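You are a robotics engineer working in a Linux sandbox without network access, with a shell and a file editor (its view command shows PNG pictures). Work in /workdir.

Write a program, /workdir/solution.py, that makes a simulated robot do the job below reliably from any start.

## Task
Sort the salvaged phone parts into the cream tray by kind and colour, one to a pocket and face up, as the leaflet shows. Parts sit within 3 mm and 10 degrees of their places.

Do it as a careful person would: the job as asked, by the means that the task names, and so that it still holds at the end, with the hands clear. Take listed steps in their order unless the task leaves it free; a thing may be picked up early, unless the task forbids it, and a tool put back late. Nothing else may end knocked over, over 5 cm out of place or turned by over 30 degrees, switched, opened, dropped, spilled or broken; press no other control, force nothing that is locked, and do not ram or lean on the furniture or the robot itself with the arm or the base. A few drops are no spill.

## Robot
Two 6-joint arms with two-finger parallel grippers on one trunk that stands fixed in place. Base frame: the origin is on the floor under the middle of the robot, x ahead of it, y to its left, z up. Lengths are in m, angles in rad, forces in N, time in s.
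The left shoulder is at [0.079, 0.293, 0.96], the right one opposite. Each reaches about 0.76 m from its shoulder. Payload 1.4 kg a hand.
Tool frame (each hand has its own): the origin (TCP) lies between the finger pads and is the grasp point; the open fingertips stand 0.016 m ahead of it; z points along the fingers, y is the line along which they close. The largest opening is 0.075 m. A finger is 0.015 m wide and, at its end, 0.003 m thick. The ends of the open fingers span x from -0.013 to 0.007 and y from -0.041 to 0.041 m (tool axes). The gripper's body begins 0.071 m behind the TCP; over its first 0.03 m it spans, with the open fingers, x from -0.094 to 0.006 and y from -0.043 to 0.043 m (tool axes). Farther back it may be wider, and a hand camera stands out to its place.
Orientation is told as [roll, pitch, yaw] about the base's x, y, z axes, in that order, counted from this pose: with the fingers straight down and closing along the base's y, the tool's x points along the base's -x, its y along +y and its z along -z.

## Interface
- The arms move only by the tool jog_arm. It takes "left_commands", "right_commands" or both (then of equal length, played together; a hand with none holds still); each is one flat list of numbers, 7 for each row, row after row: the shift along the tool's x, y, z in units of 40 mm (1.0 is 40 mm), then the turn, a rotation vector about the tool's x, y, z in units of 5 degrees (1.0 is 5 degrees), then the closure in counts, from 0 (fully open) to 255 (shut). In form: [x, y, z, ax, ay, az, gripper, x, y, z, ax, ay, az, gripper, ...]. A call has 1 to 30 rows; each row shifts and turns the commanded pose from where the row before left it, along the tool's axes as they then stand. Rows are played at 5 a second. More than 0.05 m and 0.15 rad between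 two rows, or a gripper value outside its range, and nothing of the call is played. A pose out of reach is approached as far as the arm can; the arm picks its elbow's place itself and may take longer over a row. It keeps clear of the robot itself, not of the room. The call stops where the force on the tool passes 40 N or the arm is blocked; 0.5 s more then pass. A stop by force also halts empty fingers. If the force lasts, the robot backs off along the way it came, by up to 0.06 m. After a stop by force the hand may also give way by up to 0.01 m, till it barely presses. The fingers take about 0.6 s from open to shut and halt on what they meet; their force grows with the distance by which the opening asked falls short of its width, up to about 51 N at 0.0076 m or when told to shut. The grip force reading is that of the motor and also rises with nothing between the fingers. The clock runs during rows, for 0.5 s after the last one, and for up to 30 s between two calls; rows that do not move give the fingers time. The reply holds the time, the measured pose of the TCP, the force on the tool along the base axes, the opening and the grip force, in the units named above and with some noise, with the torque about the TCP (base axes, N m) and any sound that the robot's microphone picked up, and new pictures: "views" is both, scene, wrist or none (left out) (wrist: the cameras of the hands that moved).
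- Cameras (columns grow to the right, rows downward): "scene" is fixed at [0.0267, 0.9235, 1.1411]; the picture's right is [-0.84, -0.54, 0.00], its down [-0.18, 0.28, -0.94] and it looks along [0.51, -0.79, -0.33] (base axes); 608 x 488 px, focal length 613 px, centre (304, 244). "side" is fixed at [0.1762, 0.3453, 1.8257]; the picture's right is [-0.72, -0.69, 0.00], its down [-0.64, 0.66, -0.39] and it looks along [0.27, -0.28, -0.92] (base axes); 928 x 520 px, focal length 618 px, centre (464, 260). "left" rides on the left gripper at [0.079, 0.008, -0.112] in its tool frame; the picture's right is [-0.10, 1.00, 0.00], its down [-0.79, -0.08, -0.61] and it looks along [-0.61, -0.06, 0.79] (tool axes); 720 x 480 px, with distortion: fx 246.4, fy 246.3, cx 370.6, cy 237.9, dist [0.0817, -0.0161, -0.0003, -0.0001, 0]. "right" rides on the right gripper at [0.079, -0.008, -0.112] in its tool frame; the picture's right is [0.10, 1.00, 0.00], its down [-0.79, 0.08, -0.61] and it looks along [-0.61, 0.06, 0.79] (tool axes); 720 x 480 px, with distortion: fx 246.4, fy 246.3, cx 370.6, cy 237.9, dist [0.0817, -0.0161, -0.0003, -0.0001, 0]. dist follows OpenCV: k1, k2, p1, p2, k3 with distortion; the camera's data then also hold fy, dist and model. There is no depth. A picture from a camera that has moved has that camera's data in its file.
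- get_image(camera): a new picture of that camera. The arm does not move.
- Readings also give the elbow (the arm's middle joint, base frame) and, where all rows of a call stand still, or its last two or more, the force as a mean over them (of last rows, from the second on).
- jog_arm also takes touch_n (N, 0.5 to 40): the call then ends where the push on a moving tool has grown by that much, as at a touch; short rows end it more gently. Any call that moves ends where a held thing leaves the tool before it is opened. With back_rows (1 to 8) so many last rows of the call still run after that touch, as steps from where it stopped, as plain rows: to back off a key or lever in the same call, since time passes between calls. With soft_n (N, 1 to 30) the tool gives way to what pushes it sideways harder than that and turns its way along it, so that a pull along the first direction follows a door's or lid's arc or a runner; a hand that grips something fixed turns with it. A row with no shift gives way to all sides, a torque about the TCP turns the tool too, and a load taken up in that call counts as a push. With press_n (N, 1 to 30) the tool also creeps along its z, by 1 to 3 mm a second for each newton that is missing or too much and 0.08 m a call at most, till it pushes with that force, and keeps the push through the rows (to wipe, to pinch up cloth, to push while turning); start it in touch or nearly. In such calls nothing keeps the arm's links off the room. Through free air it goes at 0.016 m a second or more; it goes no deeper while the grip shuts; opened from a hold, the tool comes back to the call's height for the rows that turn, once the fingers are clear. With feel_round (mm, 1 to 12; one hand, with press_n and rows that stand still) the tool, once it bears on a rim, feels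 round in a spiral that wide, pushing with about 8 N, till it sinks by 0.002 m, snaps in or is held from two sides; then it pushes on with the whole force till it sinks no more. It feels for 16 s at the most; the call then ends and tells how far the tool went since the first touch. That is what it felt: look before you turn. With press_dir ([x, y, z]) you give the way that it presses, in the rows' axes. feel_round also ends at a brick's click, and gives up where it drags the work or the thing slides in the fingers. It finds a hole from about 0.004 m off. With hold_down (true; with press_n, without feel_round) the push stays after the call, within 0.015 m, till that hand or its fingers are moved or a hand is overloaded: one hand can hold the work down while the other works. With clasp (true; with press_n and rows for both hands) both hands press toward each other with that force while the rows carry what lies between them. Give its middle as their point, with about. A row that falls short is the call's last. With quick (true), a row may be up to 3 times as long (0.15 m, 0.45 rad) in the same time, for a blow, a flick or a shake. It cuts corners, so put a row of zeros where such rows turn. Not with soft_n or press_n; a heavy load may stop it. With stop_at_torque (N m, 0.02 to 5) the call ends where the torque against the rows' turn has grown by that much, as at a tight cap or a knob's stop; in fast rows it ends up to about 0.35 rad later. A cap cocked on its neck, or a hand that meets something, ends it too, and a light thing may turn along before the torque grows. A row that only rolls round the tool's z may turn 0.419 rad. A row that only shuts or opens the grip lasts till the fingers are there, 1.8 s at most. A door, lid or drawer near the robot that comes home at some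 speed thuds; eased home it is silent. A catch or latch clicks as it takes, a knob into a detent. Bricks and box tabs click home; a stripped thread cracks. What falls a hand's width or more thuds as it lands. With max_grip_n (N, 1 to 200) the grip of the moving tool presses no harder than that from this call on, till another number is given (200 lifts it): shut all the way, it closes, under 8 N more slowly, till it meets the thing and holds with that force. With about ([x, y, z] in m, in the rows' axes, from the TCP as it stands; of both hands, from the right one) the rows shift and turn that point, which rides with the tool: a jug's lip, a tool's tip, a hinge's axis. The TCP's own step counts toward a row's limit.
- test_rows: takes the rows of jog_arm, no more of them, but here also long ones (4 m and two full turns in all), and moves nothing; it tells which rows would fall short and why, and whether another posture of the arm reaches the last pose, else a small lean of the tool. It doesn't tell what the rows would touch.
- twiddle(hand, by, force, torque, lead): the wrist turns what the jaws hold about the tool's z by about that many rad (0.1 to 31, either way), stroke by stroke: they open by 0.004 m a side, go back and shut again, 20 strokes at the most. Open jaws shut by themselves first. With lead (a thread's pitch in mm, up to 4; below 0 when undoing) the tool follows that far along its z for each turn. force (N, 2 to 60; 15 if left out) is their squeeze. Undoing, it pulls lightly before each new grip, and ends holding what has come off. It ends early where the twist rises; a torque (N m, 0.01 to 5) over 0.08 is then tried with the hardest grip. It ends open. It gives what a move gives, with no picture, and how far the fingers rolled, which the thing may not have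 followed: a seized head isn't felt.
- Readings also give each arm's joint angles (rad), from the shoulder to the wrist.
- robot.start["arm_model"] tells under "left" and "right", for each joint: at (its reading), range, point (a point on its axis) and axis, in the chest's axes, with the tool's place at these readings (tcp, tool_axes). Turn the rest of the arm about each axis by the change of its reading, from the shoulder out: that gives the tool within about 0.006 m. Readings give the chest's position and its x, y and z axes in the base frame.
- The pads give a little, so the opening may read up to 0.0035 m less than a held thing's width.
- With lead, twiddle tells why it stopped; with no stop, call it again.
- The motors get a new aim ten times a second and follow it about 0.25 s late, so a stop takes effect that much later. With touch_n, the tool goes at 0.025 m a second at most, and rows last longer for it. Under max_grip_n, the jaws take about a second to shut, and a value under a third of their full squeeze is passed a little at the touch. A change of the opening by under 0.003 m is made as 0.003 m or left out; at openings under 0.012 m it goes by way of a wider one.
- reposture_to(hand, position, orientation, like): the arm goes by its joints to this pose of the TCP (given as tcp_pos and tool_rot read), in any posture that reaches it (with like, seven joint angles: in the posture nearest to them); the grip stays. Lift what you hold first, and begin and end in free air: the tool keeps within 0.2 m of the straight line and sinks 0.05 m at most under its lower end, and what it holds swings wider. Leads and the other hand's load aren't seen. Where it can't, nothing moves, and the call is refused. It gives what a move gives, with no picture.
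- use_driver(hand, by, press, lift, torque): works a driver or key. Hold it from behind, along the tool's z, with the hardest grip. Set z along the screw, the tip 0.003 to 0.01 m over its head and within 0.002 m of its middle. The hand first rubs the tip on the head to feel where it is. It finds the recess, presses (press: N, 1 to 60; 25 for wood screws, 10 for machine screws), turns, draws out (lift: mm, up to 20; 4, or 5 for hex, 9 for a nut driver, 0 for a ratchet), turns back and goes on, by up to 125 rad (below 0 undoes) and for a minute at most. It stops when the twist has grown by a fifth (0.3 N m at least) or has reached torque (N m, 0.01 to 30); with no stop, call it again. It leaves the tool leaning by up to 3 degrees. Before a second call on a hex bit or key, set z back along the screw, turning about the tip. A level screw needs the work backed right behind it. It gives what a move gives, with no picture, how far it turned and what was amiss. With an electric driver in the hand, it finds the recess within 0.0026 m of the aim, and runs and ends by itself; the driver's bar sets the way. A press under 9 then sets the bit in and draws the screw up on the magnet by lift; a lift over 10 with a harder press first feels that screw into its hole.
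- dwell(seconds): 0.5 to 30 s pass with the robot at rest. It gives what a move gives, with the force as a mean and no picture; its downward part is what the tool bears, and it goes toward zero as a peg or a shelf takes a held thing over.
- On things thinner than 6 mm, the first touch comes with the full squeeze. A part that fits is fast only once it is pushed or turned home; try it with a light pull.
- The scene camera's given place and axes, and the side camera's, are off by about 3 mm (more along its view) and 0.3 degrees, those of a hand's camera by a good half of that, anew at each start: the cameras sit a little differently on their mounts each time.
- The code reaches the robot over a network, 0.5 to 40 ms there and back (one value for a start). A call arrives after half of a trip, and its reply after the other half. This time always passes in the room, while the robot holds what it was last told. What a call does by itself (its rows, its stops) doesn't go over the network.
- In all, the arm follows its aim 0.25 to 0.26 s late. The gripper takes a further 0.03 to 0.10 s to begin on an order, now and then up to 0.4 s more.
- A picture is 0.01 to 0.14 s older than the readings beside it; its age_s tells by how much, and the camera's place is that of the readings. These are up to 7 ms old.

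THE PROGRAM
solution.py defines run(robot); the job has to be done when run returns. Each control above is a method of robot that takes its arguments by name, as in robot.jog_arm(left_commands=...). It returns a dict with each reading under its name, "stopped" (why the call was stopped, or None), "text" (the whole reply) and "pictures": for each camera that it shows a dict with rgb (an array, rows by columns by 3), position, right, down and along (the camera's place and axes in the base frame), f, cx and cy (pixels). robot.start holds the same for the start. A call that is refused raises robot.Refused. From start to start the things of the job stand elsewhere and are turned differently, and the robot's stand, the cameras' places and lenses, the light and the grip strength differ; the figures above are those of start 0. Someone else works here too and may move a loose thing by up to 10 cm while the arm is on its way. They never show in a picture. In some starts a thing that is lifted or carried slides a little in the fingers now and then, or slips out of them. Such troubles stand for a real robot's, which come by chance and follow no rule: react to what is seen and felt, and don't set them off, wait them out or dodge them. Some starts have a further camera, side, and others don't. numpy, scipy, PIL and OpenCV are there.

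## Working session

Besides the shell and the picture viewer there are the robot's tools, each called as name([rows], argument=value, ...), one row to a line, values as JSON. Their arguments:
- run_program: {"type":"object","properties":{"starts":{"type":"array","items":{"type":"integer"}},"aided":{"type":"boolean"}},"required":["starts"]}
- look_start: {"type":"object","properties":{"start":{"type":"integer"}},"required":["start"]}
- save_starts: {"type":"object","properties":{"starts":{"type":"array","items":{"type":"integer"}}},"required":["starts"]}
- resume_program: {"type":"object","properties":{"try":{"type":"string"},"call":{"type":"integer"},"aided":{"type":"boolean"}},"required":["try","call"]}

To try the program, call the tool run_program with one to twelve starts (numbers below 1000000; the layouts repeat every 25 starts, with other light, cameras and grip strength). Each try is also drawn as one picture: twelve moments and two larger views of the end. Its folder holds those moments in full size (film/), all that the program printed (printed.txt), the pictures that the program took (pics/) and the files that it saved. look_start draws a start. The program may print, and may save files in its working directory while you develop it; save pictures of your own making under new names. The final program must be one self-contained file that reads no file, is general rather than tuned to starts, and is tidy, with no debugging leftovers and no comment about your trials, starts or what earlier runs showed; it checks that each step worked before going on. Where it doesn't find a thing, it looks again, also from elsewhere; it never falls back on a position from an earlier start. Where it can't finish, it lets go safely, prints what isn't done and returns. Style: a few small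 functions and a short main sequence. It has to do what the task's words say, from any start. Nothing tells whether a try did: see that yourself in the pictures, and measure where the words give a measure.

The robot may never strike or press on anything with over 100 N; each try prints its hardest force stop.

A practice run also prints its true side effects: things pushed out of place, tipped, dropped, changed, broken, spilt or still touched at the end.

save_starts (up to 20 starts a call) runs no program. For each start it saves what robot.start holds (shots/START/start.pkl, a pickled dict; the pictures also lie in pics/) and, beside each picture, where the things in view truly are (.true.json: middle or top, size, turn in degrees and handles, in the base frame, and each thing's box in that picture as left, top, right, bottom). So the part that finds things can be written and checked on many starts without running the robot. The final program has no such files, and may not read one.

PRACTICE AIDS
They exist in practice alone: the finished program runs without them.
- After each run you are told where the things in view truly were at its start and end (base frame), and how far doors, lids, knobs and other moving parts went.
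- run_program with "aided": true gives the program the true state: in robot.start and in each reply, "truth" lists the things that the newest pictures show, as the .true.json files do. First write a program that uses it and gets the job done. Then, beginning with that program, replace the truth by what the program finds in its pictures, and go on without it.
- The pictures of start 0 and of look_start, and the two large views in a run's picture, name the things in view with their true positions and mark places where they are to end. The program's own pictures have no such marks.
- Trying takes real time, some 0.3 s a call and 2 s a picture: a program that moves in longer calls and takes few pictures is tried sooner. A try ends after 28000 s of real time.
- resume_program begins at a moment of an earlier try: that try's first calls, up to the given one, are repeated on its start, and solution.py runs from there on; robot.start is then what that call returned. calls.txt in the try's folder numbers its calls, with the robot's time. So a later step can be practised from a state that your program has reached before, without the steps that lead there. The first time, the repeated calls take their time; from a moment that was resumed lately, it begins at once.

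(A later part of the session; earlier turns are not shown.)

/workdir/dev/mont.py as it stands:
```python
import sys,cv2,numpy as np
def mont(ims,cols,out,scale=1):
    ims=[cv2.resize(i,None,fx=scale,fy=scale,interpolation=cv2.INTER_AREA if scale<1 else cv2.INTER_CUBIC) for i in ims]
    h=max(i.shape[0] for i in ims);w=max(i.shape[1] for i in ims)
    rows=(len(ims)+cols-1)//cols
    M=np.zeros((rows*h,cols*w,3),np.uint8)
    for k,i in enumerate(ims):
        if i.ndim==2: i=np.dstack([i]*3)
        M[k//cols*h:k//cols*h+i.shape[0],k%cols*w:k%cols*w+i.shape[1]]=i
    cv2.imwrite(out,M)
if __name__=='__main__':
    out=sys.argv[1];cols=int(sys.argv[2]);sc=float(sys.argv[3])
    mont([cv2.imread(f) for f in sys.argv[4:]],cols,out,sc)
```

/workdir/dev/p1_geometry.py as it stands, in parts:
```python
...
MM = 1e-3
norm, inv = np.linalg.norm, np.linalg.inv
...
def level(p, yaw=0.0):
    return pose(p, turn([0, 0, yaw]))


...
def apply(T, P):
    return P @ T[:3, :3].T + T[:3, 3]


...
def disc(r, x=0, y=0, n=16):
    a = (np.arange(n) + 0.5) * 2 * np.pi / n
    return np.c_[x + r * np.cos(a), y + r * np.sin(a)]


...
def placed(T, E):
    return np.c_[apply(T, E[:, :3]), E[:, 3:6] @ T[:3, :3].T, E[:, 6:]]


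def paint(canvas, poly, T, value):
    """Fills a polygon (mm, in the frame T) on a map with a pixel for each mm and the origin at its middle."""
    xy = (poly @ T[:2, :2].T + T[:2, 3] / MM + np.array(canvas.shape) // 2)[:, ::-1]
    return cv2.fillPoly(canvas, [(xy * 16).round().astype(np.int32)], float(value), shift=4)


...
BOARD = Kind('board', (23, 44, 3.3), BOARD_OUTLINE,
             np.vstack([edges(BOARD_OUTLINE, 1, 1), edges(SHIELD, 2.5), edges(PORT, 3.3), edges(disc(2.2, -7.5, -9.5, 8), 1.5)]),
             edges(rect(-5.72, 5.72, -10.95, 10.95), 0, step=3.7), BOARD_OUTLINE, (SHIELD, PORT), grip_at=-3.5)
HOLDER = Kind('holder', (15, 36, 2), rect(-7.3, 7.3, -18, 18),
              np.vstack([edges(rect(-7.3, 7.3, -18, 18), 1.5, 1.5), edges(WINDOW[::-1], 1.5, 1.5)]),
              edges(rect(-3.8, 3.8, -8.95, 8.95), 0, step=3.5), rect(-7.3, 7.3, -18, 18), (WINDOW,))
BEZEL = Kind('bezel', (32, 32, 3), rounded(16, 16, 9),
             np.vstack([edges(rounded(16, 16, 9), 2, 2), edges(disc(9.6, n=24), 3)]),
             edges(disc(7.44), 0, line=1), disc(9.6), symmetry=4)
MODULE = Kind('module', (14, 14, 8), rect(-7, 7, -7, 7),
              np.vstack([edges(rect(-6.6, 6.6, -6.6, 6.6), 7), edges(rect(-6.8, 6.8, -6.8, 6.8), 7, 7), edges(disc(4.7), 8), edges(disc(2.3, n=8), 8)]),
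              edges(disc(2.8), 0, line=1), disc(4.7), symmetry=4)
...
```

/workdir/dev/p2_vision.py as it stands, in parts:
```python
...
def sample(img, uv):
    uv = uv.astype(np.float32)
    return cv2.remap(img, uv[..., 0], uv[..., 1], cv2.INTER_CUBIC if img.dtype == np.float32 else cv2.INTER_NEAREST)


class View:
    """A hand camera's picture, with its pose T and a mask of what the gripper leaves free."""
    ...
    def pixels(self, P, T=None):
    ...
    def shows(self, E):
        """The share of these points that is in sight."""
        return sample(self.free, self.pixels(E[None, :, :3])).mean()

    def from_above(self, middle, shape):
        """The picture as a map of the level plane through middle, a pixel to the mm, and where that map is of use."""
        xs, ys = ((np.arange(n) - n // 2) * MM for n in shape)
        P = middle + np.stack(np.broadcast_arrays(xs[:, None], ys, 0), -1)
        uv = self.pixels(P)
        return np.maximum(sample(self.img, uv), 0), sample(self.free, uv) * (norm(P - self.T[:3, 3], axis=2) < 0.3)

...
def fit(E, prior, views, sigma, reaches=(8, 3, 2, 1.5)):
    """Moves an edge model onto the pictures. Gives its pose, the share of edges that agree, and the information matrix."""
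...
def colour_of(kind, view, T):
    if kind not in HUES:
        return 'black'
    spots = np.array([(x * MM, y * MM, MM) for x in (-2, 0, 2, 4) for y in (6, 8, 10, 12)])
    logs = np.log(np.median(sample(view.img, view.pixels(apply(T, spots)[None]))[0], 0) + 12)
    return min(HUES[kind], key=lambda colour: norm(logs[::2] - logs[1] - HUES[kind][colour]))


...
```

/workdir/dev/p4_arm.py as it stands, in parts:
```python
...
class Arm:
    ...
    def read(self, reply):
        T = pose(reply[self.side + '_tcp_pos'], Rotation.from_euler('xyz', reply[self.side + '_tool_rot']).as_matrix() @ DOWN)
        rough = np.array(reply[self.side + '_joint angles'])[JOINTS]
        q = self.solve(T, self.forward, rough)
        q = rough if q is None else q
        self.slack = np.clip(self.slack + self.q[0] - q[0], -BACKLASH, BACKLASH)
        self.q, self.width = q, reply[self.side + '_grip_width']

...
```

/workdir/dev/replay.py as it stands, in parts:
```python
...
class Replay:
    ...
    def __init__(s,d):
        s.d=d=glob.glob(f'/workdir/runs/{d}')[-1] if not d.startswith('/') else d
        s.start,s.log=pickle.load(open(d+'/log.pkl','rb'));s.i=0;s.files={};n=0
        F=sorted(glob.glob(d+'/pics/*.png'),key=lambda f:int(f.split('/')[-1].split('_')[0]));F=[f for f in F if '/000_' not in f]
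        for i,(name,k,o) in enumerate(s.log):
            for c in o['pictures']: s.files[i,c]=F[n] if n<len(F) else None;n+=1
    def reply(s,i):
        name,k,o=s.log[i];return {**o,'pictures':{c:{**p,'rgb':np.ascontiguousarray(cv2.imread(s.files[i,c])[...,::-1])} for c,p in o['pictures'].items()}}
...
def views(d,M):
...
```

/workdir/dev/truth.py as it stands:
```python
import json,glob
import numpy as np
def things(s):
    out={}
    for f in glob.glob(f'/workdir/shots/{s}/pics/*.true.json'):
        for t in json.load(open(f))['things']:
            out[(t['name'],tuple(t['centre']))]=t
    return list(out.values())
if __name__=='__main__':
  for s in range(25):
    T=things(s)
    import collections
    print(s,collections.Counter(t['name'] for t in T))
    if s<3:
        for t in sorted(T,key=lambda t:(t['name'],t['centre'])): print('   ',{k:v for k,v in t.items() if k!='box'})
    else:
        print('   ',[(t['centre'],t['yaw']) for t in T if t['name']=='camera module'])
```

run_program(starts=[29,35,39,43,45,47])

```text
start 29: the program ran to its end; ended at 83 s after 55 calls; force stops 0; side effects: none; picture: runs/015_start29/film.png
truly, at the start (base frame, m): charge port board middle [0.492, -0.302, 0.732], turned 78.0 degrees; charge port board middle [0.557, -0.303, 0.732], turned -107.0 degrees; charge port board middle [0.545, 0.417, 0.732], turned 102.0 degrees; charge port board middle [0.608, 0.419, 0.732], turned 103.0 degrees; charge port board middle [0.553, 0.326, 0.732], turned -82.0 degrees; charge port board middle [0.422, 0.412, 0.732], turned -94.0 degrees; dual sim holder middle [0.43, -0.21, 0.731], turned -92.0 degrees; dual sim holder middle [0.497, -0.21, 0.731], turned 91.0 degrees; dual sim holder middle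 [0.43, -0.303, 0.731], turned 87.0 degrees; dual sim holder middle [0.364, 0.41, 0.731], turned -109.0 degrees; dual sim holder middle [0.56, -0.21, 0.731], turned -101.0 degrees; dual sim holder middle [0.609, 0.327, 0.731], turned 77.0 degrees; camera bezel middle [0.312, -0.21, 0.731], turned -108.0 degrees; camera module middle [0.259, 0.433, 0.724], turned 19.0 degrees; camera bezel middle [0.307, -0.301, 0.731], turned -78.0 degrees; camera module middle [0.715, -0.222, 0.724], turned 130.0 degrees
truly, at the end (base frame, m): charge port board middle [0.492, -0.302, 0.732], turned 78.0 degrees; charge port board middle [0.557, -0.303, 0.732], turned -107.0 degrees; charge port board middle [0.545, 0.417, 0.732], turned 102.0 degrees; charge port board middle [0.608, 0.419, 0.732], turned 103.0 degrees; charge port board middle [0.553, 0.326, 0.732], turned -82.0 degrees; charge port board middle [0.422, 0.412, 0.732], turned -94.0 degrees; dual sim holder middle [0.43, -0.21, 0.731], turned -92.0 degrees; dual sim holder middle [0.497, -0.21, 0.731], turned 91.0 degrees; dual sim holder middle [0.43, -0.303, 0.731], turned 87.0 degrees; dual sim holder middle [0.364, 0.41, 0.731], turned -109.0 degrees; dual sim holder middle [0.56, -0.21, 0.731], turned -101.0 degrees; dual sim holder middle [0.609, 0.327, 0.731], turned 77.0 degrees; camera bezel middle [0.312, -0.21, 0.731], turned -108.0 degrees; camera module middle [0.259, 0.433, 0.724], turned 19.0 degrees; camera bezel middle [0.307, -0.301, 0.731], turned -78.0 degrees; camera module middle [0.715, -0.222, 0.724], turned 130.0 degrees
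left [473.8  58.5  -3.3  -3.1  24.5 -32.3]
unseen left 0.11 0.36 0 0.0
right [488.2  66.3   4.4   9.  -33.1  -4.3]
unseen right 0.04 -0.42 0 0.01948051948051948
unseen right 0.11 -0.42 0 0.0

start 35: the program ran to its end; ended at 82 s after 55 calls; force stops 0; side effects: none; picture: runs/015_start35/film.png
truly, at the start (base frame, m): charge port board middle [0.565, -0.362, 0.732], turned 75.0 degrees; charge port board middle [0.63, -0.367, 0.732], turned -110.0 degrees; charge port board middle [0.569, 0.361, 0.732], turned 101.0 degrees; charge port board middle [0.632, 0.361, 0.732], turned 101.0 degrees; charge port board middle [0.574, 0.269, 0.732], turned -84.0 degrees; charge port board middle [0.446, 0.36, 0.732], turned -96.0 degrees; dual sim holder middle [0.508, -0.267, 0.731], turned -95.0 degrees; dual sim holder middle [0.575, -0.271, 0.731], turned 87.0 degrees; dual sim holder middle [0.503, -0.36, 0.731], turned 84.0 degrees; dual sim holder middle [0.388, 0.362, 0.736], turned -115.0 degrees; dual sim holder middle [0.637, -0.274, 0.731], turned -104.0 degrees; dual sim holder middle [0.63, 0.269, 0.731], turned 75.0 degrees; camera bezel middle [0.39, -0.26, 0.731], turned -111.0 degrees; camera module middle [0.343, 0.089, 0.724], turned 174.0 degrees; camera bezel middle [0.38, -0.352, 0.731], turned -81.0 degrees; camera module middle [0.673, -0.376, 0.726], turned 111.0 degrees
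truly, at the end (base frame, m): charge port board middle [0.565, -0.362, 0.732], turned 75.0 degrees; charge port board middle [0.63, -0.367, 0.732], turned -110.0 degrees; charge port board middle [0.569, 0.361, 0.732], turned 101.0 degrees; charge port board middle [0.632, 0.361, 0.732], turned 101.0 degrees; charge port board middle [0.574, 0.269, 0.732], turned -84.0 degrees; charge port board middle [0.446, 0.36, 0.732], turned -96.0 degrees; dual sim holder middle [0.508, -0.267, 0.731], turned -95.0 degrees; dual sim holder middle [0.575, -0.271, 0.731], turned 87.0 degrees; dual sim holder middle [0.503, -0.36, 0.731], turned 84.0 degrees; dual sim holder middle [0.388, 0.362, 0.736], turned -115.0 degrees; dual sim holder middle [0.637, -0.274, 0.731], turned -104.0 degrees; dual sim holder middle [0.63, 0.269, 0.731], turned 75.0 degrees; camera bezel middle [0.39, -0.26, 0.731], turned -111.0 degrees; camera module middle [0.343, 0.089, 0.724], turned 174.0 degrees; camera bezel middle [0.38, -0.352, 0.731], turned -81.0 degrees; camera module middle [0.673, -0.376, 0.726], turned 111.0 degrees
left [529.2   1.7   1.6 -63.3  32.9  53.8]
unseen left 0.11 0.36 0 0.0
right [525.   -1.6  -7.9 -62.9  44.3  99.7]
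unseen right 0.04 -0.42 0 0.022727272727272728
unseen right 0.11 -0.42 0 0.0

start 39: the program ran to its end; ended at 85 s after 55 calls; force stops 0; side effects: none; picture: runs/015_start39/film.png
truly, at the start (base frame, m): charge port board middle [0.519, -0.326, 0.732], turned 77.0 degrees; charge port board middle [0.583, -0.329, 0.732], turned -108.0 degrees; charge port board middle [0.571, 0.369, 0.732], turned 102.0 degrees; charge port board middle [0.634, 0.371, 0.732], turned 103.0 degrees; charge port board middle [0.579, 0.278, 0.732], turned -82.0 degrees; charge port board middle [0.449, 0.365, 0.732], turned -94.0 degrees; dual sim holder middle [0.459, -0.232, 0.731], turned -93.0 degrees; dual sim holder middle [0.526, -0.234, 0.731], turned 89.0 degrees; dual sim holder middle [0.457, -0.329, 0.736], turned 85.0 degrees; dual sim holder middle [0.39, 0.363, 0.731], turned -109.0 degrees; dual sim holder middle [0.589, -0.236, 0.731], turned -102.0 degrees; dual sim holder middle [0.635, 0.279, 0.731], turned 77.0 degrees; camera bezel middle [0.341, -0.229, 0.731], turned -110.0 degrees; camera module middle [0.354, 0.321, 0.727], turned 96.0 degrees; camera bezel middle [0.333, -0.321, 0.731], turned -80.0 degrees; camera module middle [0.448, -0.342, 0.731], turned -13.0 degrees
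truly, at the end (base frame, m): charge port board middle [0.519, -0.326, 0.732], turned 77.0 degrees; charge port board middle [0.583, -0.329, 0.732], turned -108.0 degrees; charge port board middle [0.571, 0.369, 0.732], turned 102.0 degrees; charge port board middle [0.634, 0.371, 0.732], turned 103.0 degrees; charge port board middle [0.579, 0.278, 0.732], turned -82.0 degrees; charge port board middle [0.449, 0.365, 0.732], turned -94.0 degrees; dual sim holder middle [0.459, -0.232, 0.731], turned -93.0 degrees; dual sim holder middle [0.526, -0.234, 0.731], turned 89.0 degrees; dual sim holder middle [0.457, -0.329, 0.736], turned 85.0 degrees; dual sim holder middle [0.39, 0.363, 0.731], turned -109.0 degrees; dual sim holder middle [0.589, -0.236, 0.731], turned -102.0 degrees; dual sim holder middle [0.635, 0.279, 0.731], turned 77.0 degrees; camera bezel middle [0.341, -0.229, 0.731], turned -110.0 degrees; camera module middle [0.354, 0.321, 0.727], turned 96.0 degrees; camera bezel middle [0.333, -0.321, 0.731], turned -80.0 degrees; camera module middle [0.448, -0.342, 0.731], turned -13.0 degrees
left [479.9  10.5  -1.6  -2.3  12.8  10. ]
unseen left 0.11 0.36 0 0.0
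right [482.5  22.5   4.9  36.2 -14.4  10.2]
unseen right 0.04 -0.42 0 0.01948051948051948
unseen right 0.11 -0.42 0 0.0

start 43: the program ran to its end; ended at 82 s after 55 calls; force stops 0; side effects: none; picture: runs/015_start43/film.png
truly, at the start (base frame, m): charge port board middle [0.571, -0.329, 0.732], turned 72.0 degrees; charge port board middle [0.636, -0.336, 0.732], turned -112.0 degrees; charge port board middle [0.469, 0.411, 0.732], turned 101.0 degrees; charge port board middle [0.532, 0.411, 0.732], turned 101.0 degrees; charge port board middle [0.474, 0.319, 0.732], turned -84.0 degrees; charge port board middle [0.346, 0.41, 0.732], turned -96.0 degrees; dual sim holder middle [0.519, -0.23, 0.731], turned -98.0 degrees; dual sim holder middle [0.586, -0.238, 0.731], turned 85.0 degrees; dual sim holder middle [0.51, -0.324, 0.731], turned 81.0 degrees; dual sim holder middle [0.288, 0.41, 0.731], turned -111.0 degrees; dual sim holder middle [0.648, -0.244, 0.731], turned -107.0 degrees; dual sim holder middle [0.53, 0.319, 0.731], turned 75.0 degrees; camera bezel middle [0.401, -0.219, 0.731], turned -114.0 degrees; camera module middle [0.302, 0.492, 0.724], turned 69.0 degrees; camera bezel middle [0.387, -0.31, 0.731], turned -84.0 degrees; camera module middle [0.579, -0.244, 0.736], turned 61.0 degrees
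truly, at the end (base frame, m): charge port board middle [0.571, -0.329, 0.732], turned 72.0 degrees; charge port board middle [0.636, -0.336, 0.732], turned -112.0 degrees; charge port board middle [0.469, 0.411, 0.732], turned 101.0 degrees; charge port board middle [0.532, 0.411, 0.732], turned 101.0 degrees; charge port board middle [0.474, 0.319, 0.732], turned -84.0 degrees; charge port board middle [0.346, 0.41, 0.732], turned -96.0 degrees; dual sim holder middle [0.519, -0.23, 0.731], turned -98.0 degrees; dual sim holder middle [0.586, -0.238, 0.731], turned 85.0 degrees; dual sim holder middle [0.51, -0.324, 0.731], turned 81.0 degrees; dual sim holder middle [0.288, 0.41, 0.731], turned -111.0 degrees; dual sim holder middle [0.648, -0.244, 0.731], turned -107.0 degrees; dual sim holder middle [0.53, 0.319, 0.731], turned 75.0 degrees; camera bezel middle [0.401, -0.219, 0.731], turned -114.0 degrees; camera module middle [0.302, 0.492, 0.724], turned 69.0 degrees; camera bezel middle [0.387, -0.31, 0.731], turned -84.0 degrees; camera module middle [0.579, -0.244, 0.736], turned 61.0 degrees
left [421.8  62.1  -1.4  -8.   47.3  30. ]
unseen left 0.11 0.36 0 0.0
right [433.6  72.    4.7  32.9 -15.5  -2.7]
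unseen right 0.04 -0.42 0.38236420206404054 0.025974025974025976
unseen right 0.11 -0.42 0 0.0

start 45: the program ran to its end; ended at 81 s after 55 calls; force stops 0; side effects: none; picture: runs/015_start45/film.png
truly, at the start (base frame, m): charge port board middle [0.545, -0.327, 0.732], turned 80.0 degrees; charge port board middle [0.609, -0.325, 0.732], turned -104.0 degrees; charge port board middle [0.569, 0.36, 0.732], turned 94.0 degrees; charge port board middle [0.631, 0.353, 0.732], turned 94.0 degrees; charge port board middle [0.562, 0.269, 0.732], turned -91.0 degrees; charge port board middle [0.446, 0.374, 0.732], turned -103.0 degrees; dual sim holder middle [0.478, -0.237, 0.731], turned -90.0 degrees; dual sim holder middle [0.546, -0.235, 0.731], turned 93.0 degrees; dual sim holder middle [0.483, -0.33, 0.731], turned 90.0 degrees; dual sim holder middle [0.388, 0.381, 0.731], turned -118.0 degrees; dual sim holder middle [0.608, -0.232, 0.731], turned -99.0 degrees; dual sim holder middle [0.618, 0.262, 0.731], turned 68.0 degrees; camera bezel middle [0.36, -0.242, 0.731], turned -106.0 degrees; camera module middle [0.428, 0.399, 0.727], turned 157.0 degrees; camera bezel middle [0.359, -0.334, 0.731], turned -76.0 degrees; camera module middle [0.498, -0.442, 0.724], turned 66.0 degrees
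truly, at the end (base frame, m): charge port board middle [0.545, -0.327, 0.732], turned 80.0 degrees; charge port board middle [0.609, -0.325, 0.732], turned -104.0 degrees; charge port board middle [0.569, 0.36, 0.732], turned 94.0 degrees; charge port board middle [0.631, 0.353, 0.732], turned 94.0 degrees; charge port board middle [0.562, 0.269, 0.732], turned -91.0 degrees; charge port board middle [0.446, 0.374, 0.732], turned -103.0 degrees; dual sim holder middle [0.478, -0.237, 0.731], turned -90.0 degrees; dual sim holder middle [0.546, -0.235, 0.731], turned 93.0 degrees; dual sim holder middle [0.483, -0.33, 0.731], turned 90.0 degrees; dual sim holder middle [0.388, 0.381, 0.731], turned -118.0 degrees; dual sim holder middle [0.608, -0.232, 0.731], turned -99.0 degrees; dual sim holder middle [0.618, 0.262, 0.731], turned 68.0 degrees; camera bezel middle [0.36, -0.242, 0.731], turned -106.0 degrees; camera module middle [0.428, 0.399, 0.727], turned 157.0 degrees; camera bezel middle [0.359, -0.334, 0.731], turned -76.0 degrees; camera module middle [0.498, -0.442, 0.724], turned 66.0 degrees
left [531.6  11.   -1.7  26.2 -22.2 -38.5]
unseen left 0.11 0.36 0 0.0
right [524.4  12.   -2.5  12.6  27.5  21.8]
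unseen right 0.04 -0.42 0 0.0
unseen right 0.11 -0.42 0 0.0

start 47: the program ran to its end; ended at 78 s after 55 calls; force stops 0; side effects: none; picture: runs/015_start47/film.png
truly, at the start (base frame, m): charge port board middle [0.608, -0.348, 0.732], turned 78.0 degrees; charge port board middle [0.673, -0.349, 0.732], turned -107.0 degrees; charge port board middle [0.571, 0.368, 0.732], turned 101.0 degrees; charge port board middle [0.634, 0.368, 0.732], turned 101.0 degrees; charge port board middle [0.576, 0.276, 0.732], turned -84.0 degrees; charge port board middle [0.448, 0.367, 0.732], turned -96.0 degrees; dual sim holder middle [0.545, -0.256, 0.731], turned -92.0 degrees; dual sim holder middle [0.613, -0.256, 0.731], turned 91.0 degrees; dual sim holder middle [0.547, -0.349, 0.731], turned 87.0 degrees; dual sim holder middle [0.39, 0.367, 0.731], turned -111.0 degrees; dual sim holder middle [0.676, -0.256, 0.731], turned -101.0 degrees; dual sim holder middle [0.632, 0.276, 0.731], turned 75.0 degrees; camera bezel middle [0.428, -0.256, 0.731], turned -108.0 degrees; camera module middle [0.633, 0.267, 0.736], turned -79.0 degrees; camera bezel middle [0.423, -0.348, 0.731], turned -78.0 degrees; camera module middle [0.639, -0.222, 0.727], turned -104.0 degrees
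truly, at the end (base frame, m): charge port board middle [0.608, -0.348, 0.732], turned 78.0 degrees; charge port board middle [0.673, -0.349, 0.732], turned -107.0 degrees; charge port board middle [0.571, 0.368, 0.732], turned 101.0 degrees; charge port board middle [0.634, 0.368, 0.732], turned 101.0 degrees; charge port board middle [0.576, 0.276, 0.732], turned -84.0 degrees; charge port board middle [0.448, 0.367, 0.732], turned -96.0 degrees; dual sim holder middle [0.545, -0.256, 0.731], turned -92.0 degrees; dual sim holder middle [0.613, -0.256, 0.731], turned 91.0 degrees; dual sim holder middle [0.547, -0.349, 0.731], turned 87.0 degrees; dual sim holder middle [0.39, 0.367, 0.731], turned -111.0 degrees; dual sim holder middle [0.676, -0.256, 0.731], turned -101.0 degrees; dual sim holder middle [0.632, 0.276, 0.731], turned 75.0 degrees; camera bezel middle [0.428, -0.256, 0.731], turned -108.0 degrees; camera module middle [0.633, 0.267, 0.736], turned -79.0 degrees; camera bezel middle [0.423, -0.348, 0.731], turned -78.0 degrees; camera module middle [0.639, -0.222, 0.727], turned -104.0 degrees
left [540.   12.1  -0.  -19.8  -1.4  77.9]
unseen left 0.11 0.36 0 0.0
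right [519.9  -2.5  -8.8 -37.9  59.   45.3]
unseen right 0.04 -0.42 0 0.006493506493506494
unseen right 0.11 -0.42 0 0.0
```

```bash
cd /workdir/dev; rm -f m1.png; cat > lib.py <<'E'
import pickle,glob,time,sys,os
from mont import mont
from replay import Replay
exec(''.join(open(f).read() for f in sorted(glob.glob('/workdir/dev/p[0-9]_*.py'))))
np.set_printoptions(precision=1,suppress=True,linewidth=200)
def load(d,sel=lambda i,n:True):
    r=Replay(d);V=[]
    for i,side,mount,w,T,share,n in pickle.load(open(r.d+'/views.pkl','rb')):
        if not sel(i,n): continue
        v=View(r.reply(i)['pictures'][side],mount,w);v.T,v.i,v.side,v.share,v.by,v.mount=T,i,side,share,n,mount;V.append(v)
    return V
def u8(im): return np.ascontiguousarray(np.clip(im[...,::-1],0,255).astype(np.uint8))
def stitch(V,z=.004,shape=(521,1021)):
    best=None
    for v in V:
        im,ok=v.from_above(np.array([0,0,z]),shape)
        xs,ys=((np.arange(n)-n//2)*MM for n in shape);D=v.T[:3,3]-np.stack(np.broadcast_arrays(xs[:,None],ys,z),-1)
        w=ok*D[...,2]/norm(D,axis=2)**3
        if best is None: best,out=w,im*ok[...,None]
        m=w>best;out[m]=im[m];best=np.maximum(best,w)
    return u8(out[::-1,::-1])
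def draw(im,v,E,T,c=(0,255,0),s=1):
    P=E[:,:3].copy();facing=((apply(inv(T),v.T[:3,3])-P)*np.cross(E[:,3:6],[0,0,1])).sum(1)>0;P[:,2]-=facing*E[:,6]
    for p in v.pixels(apply(T,P)): cv2.circle(im,tuple(((p+.5)*s-.5).round().astype(int)),0 if s<3 else 1,c,-1)
def crop(v,p,half=45,s=4,models=()):
    im=u8(cv2.resize(v.lens['rgb'],None,fx=s,fy=s,interpolation=cv2.INTER_CUBIC))
    for E,T,c in models: draw(im,v,E,T,c,s)
    c=v.pixels(np.asarray(p));return cv2.getRectSubPix(im,(2*half*s,)*2,(float(round(c[0]*s)),float(round(c[1]*s))))
E
python -c "
from lib import *
mont([stitch(load('015_start%d'%s)) for s in (29,35,39,43,45,47)],2,'m1.png',0.8)"
```

```text
(no output)
```

View /workdir/dev/m1.png

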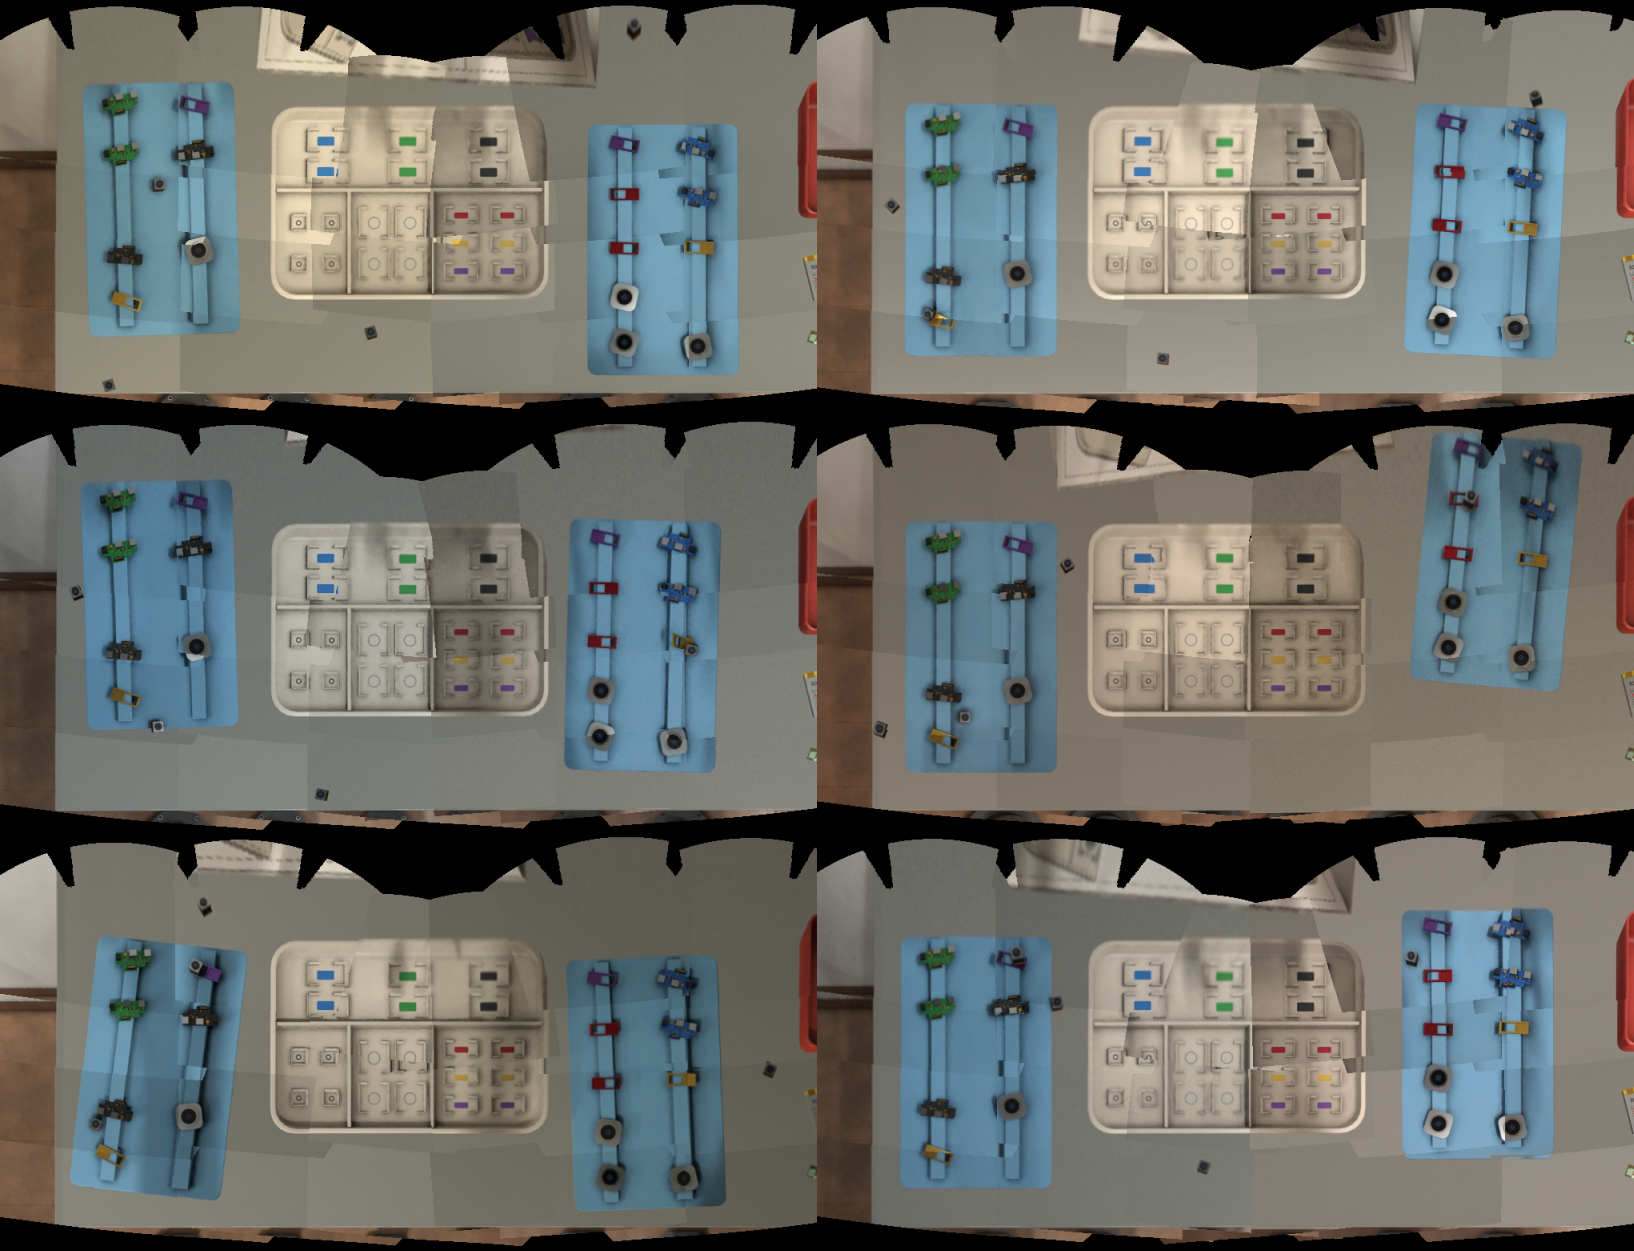

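```bash
cd /workdir/dev; rm -f m1.png; cat > c14.py <<'E'
from lib import *
ims=[]
for s,c in((35,(-.142,.365)),(39,(-.025,-.345)),(43,(.15,-.30)),(45,(.088,.255)),(47,(.1,.265))):
    V=load('015_start%d'%s);c=np.r_[c,.006]
    V=[v for v in V if v.shows(c+np.c_[disc(22)*MM,np.zeros(16)])==1];V.sort(key=lambda v:norm(v.T[:3,3]-c))
    ims+=[crop(v,c,40,4) for v in V[:4]]+[np.zeros((9,9,3),np.uint8)]*(4-len(V[:4]))
mont([ims[i*4+j] for j in range(3) for i in range(5)],5,'m1.png')
E
python c14.py
```

```text
(no output)
```

View /workdir/dev/m1.png

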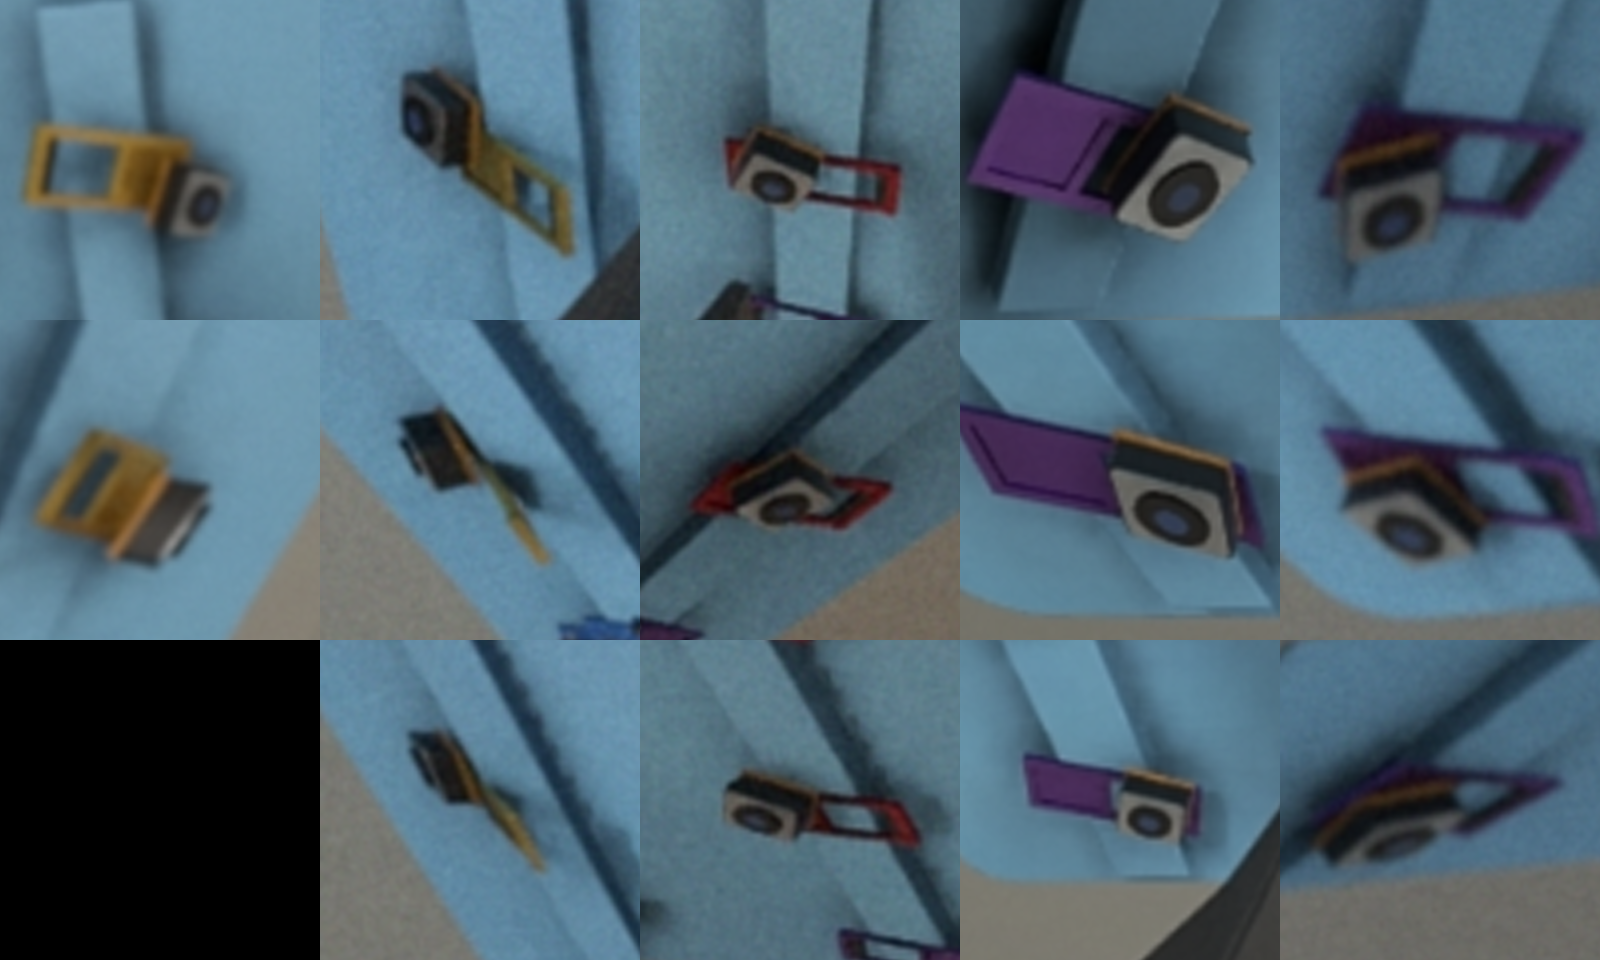

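```bash
cd /workdir/dev; cat > c15.py <<'E'
from lib import *
from truth import things
K={'board':BOARD,'holder':HOLDER,'bezel':BEZEL,'module':MODULE}
OFF={29:(.48,.06),35:(.53,.005),39:(.48,.016),43:(.43,.067),45:(.53,.011),47:(.53,.011)}
out=[]
for s,off in OFF.items():
    V=load('015_start%d'%s);off=np.array(off);TT=[t for t in things(s-25) if t['name'].split()[-1] in K]
    D=[]
    for t in TT:
        k=K[t['name'].split()[-1]];z=t['centre'][2]
        if z>.733 or (k is MODULE and round(z,3) not in(.724,.727)): continue
        z0={.724:-.007,.727:-.004}[round(z,3)] if k is MODULE else .003
        P=level(np.r_[np.array(t['centre'][:2])-off,z0],np.radians(t['yaw']+90))
        for v in V:
            if v.shows(placed(P,k.edges))<1 or norm(v.T[:3,3]-P[:3,3])>.24: continue
            T,sh,_=fit(k.edges,P,[v],[.003,.003,.001,.02,.02,.03],(12,5,3,2,1.5))
            if sh>.5: out.append((s,v.i,k.name,T,sh,z0));D.append(T[:2,3]-P[:2,3])
    print(s,len(D),np.median(D,0)*1e3,np.std(D,0)*1e3)
pickle.dump(out,open('fits.pkl','wb'))
for k in K: print(k,[np.round(np.percentile([o[4] for o in out if o[2]==k],[10,50,90])*100)],sum(o[2]==k for o in out))
# colour regression for boards
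VV={s:{v.i:v for v in load('015_start%d'%s)} for s in OFF}
import collections;R=collections.defaultdict(list)
sh=paint(np.zeros((61,61),np.float32),BOARD.tinted,np.eye(4),1);win=cv2.dilate(sh,np.ones((7,7)))>0
for h in BOARD.holes: paint(sh,h,np.eye(4),0)
for s,i,k,T,share,z0 in out:
    if k not in('board','holder'): continue
    v=VV[s][i];g=(np.arange(61)-30)*MM;X=apply(T,np.stack(np.broadcast_arrays(g[:,None],g,.001),-1));L=np.log(np.maximum(sample(v.img,v.pixels(X)),0)+12)
    c=colour_of(K[k],v,T);m=np.median(L[28:35,36:43].reshape(-1,3),0);R[k,c].append((L[win],m))
for (k,c),Ls in R.items():
    ch=np.array([m[::2]-m[1] for L,m in Ls]);print(k,c,len(Ls),(np.percentile(ch,[0,50,100],axis=0)*100).round().tolist())
    if k!='board': continue
    A=np.vstack([L-L.mean(0) for L,m in Ls]);y=np.tile(sh[win]-sh[win].mean(),len(Ls));w=np.linalg.lstsq(A,y,rcond=None)[0]
    for ww in(w,[0,0,-1],[-1,0,0],[0,-1,0],[0,-1,1],[-.3,-1,.8],[0,-1,.7],[-1,-1,1]): print('  ',np.array(ww)*10,np.percentile([np.corrcoef(L@ww,sh[win])[0,1] for L,m in Ls],[0,10,50])*100)
E
python c15.py
```

```text
29 28 [ 0.6 -0.3] [0.7 0.9]
35 27 [ 0.8 -4.8] [0.5 1.2]
39 24 [0.3 6. ] [0.6 0.9]
43 23 [0.7 7. ] [0.7 1. ]
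45 29 [0.4 1.1] [0.5 1. ]
47 31 [0.7 0.8] [0.7 1.3]
board [array([54., 64., 78.])] 69
holder [array([69., 79., 89.])] 62
bezel [array([64., 78., 86.])] 20
module [array([65., 76., 81.])] 11
board blue 25 [[-54.0, 28.0], [-46.0, 37.0], [-30.0, 42.0]]
   [ 20.1 -52.5  27.9] [51.2 55.9 63.1]
   [  0   0 -10] [17.4 22.5 30.2]
   [-10   0   0] [34.4 40.  54.2]
   [  0 -10   0] [34.8 40.6 51.9]
   [  0 -10  10] [31.2 33.5 41.5]
   [ -3. -10.   8.] [38.4 44.3 55.4]
   [  0. -10.   7.] [40.7 46.9 57.1]
   [-10 -10  10] [36.6 42.2 53.9]
board green 22 [[-70.0, -61.0], [-60.0, -54.0], [-50.0, -49.0]]
   [ -1.5  11.5 -12.9] [73.4 74.7 80.4]
   [  0   0 -10] [54.8 60.7 75. ]
   [-10   0   0] [32.3 43.1 59.2]
   [  0 -10   0] [20.1 26.2 40.1]
   [  0 -10  10] [-81.3 -81.  -78.2]
   [ -3. -10.   8.] [-56.7 -52.4 -45.6]
   [  0. -10.   7.] [-70.4 -69.1 -62.9]
   [-10 -10  10] [-14.  -11.5  -5.2]
board black 22 [[-5.0, -13.0], [3.0, -7.0], [9.0, 0.0]]
   [ 4.8 -4.2 -7.2] [72.8 75.3 79.3]
   [  0   0 -10] [67.5 73.3 79.2]
   [-10   0   0] [39.2 48.8 64.8]
   [  0 -10   0] [58.  67.2 76.6]
   [  0 -10  10] [-60.3 -59.1 -56.8]
   [ -3. -10.   8.] [19.4 25.4 40.5]
   [  0. -10.   7.] [19.8 25.9 39.9]
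   [-10 -10  10] [21.1 27.5 43.8]
holder red 21 [[114.0, 7.0], [124.0, 13.0], [130.0, 19.0]]
holder yellow 20 [[-2.0, -84.0], [23.0, -80.0], [27.0, -2.0]]
holder purple 21 [[27.0, -2.0], [41.0, 58.0], [45.0, 63.0]]
```

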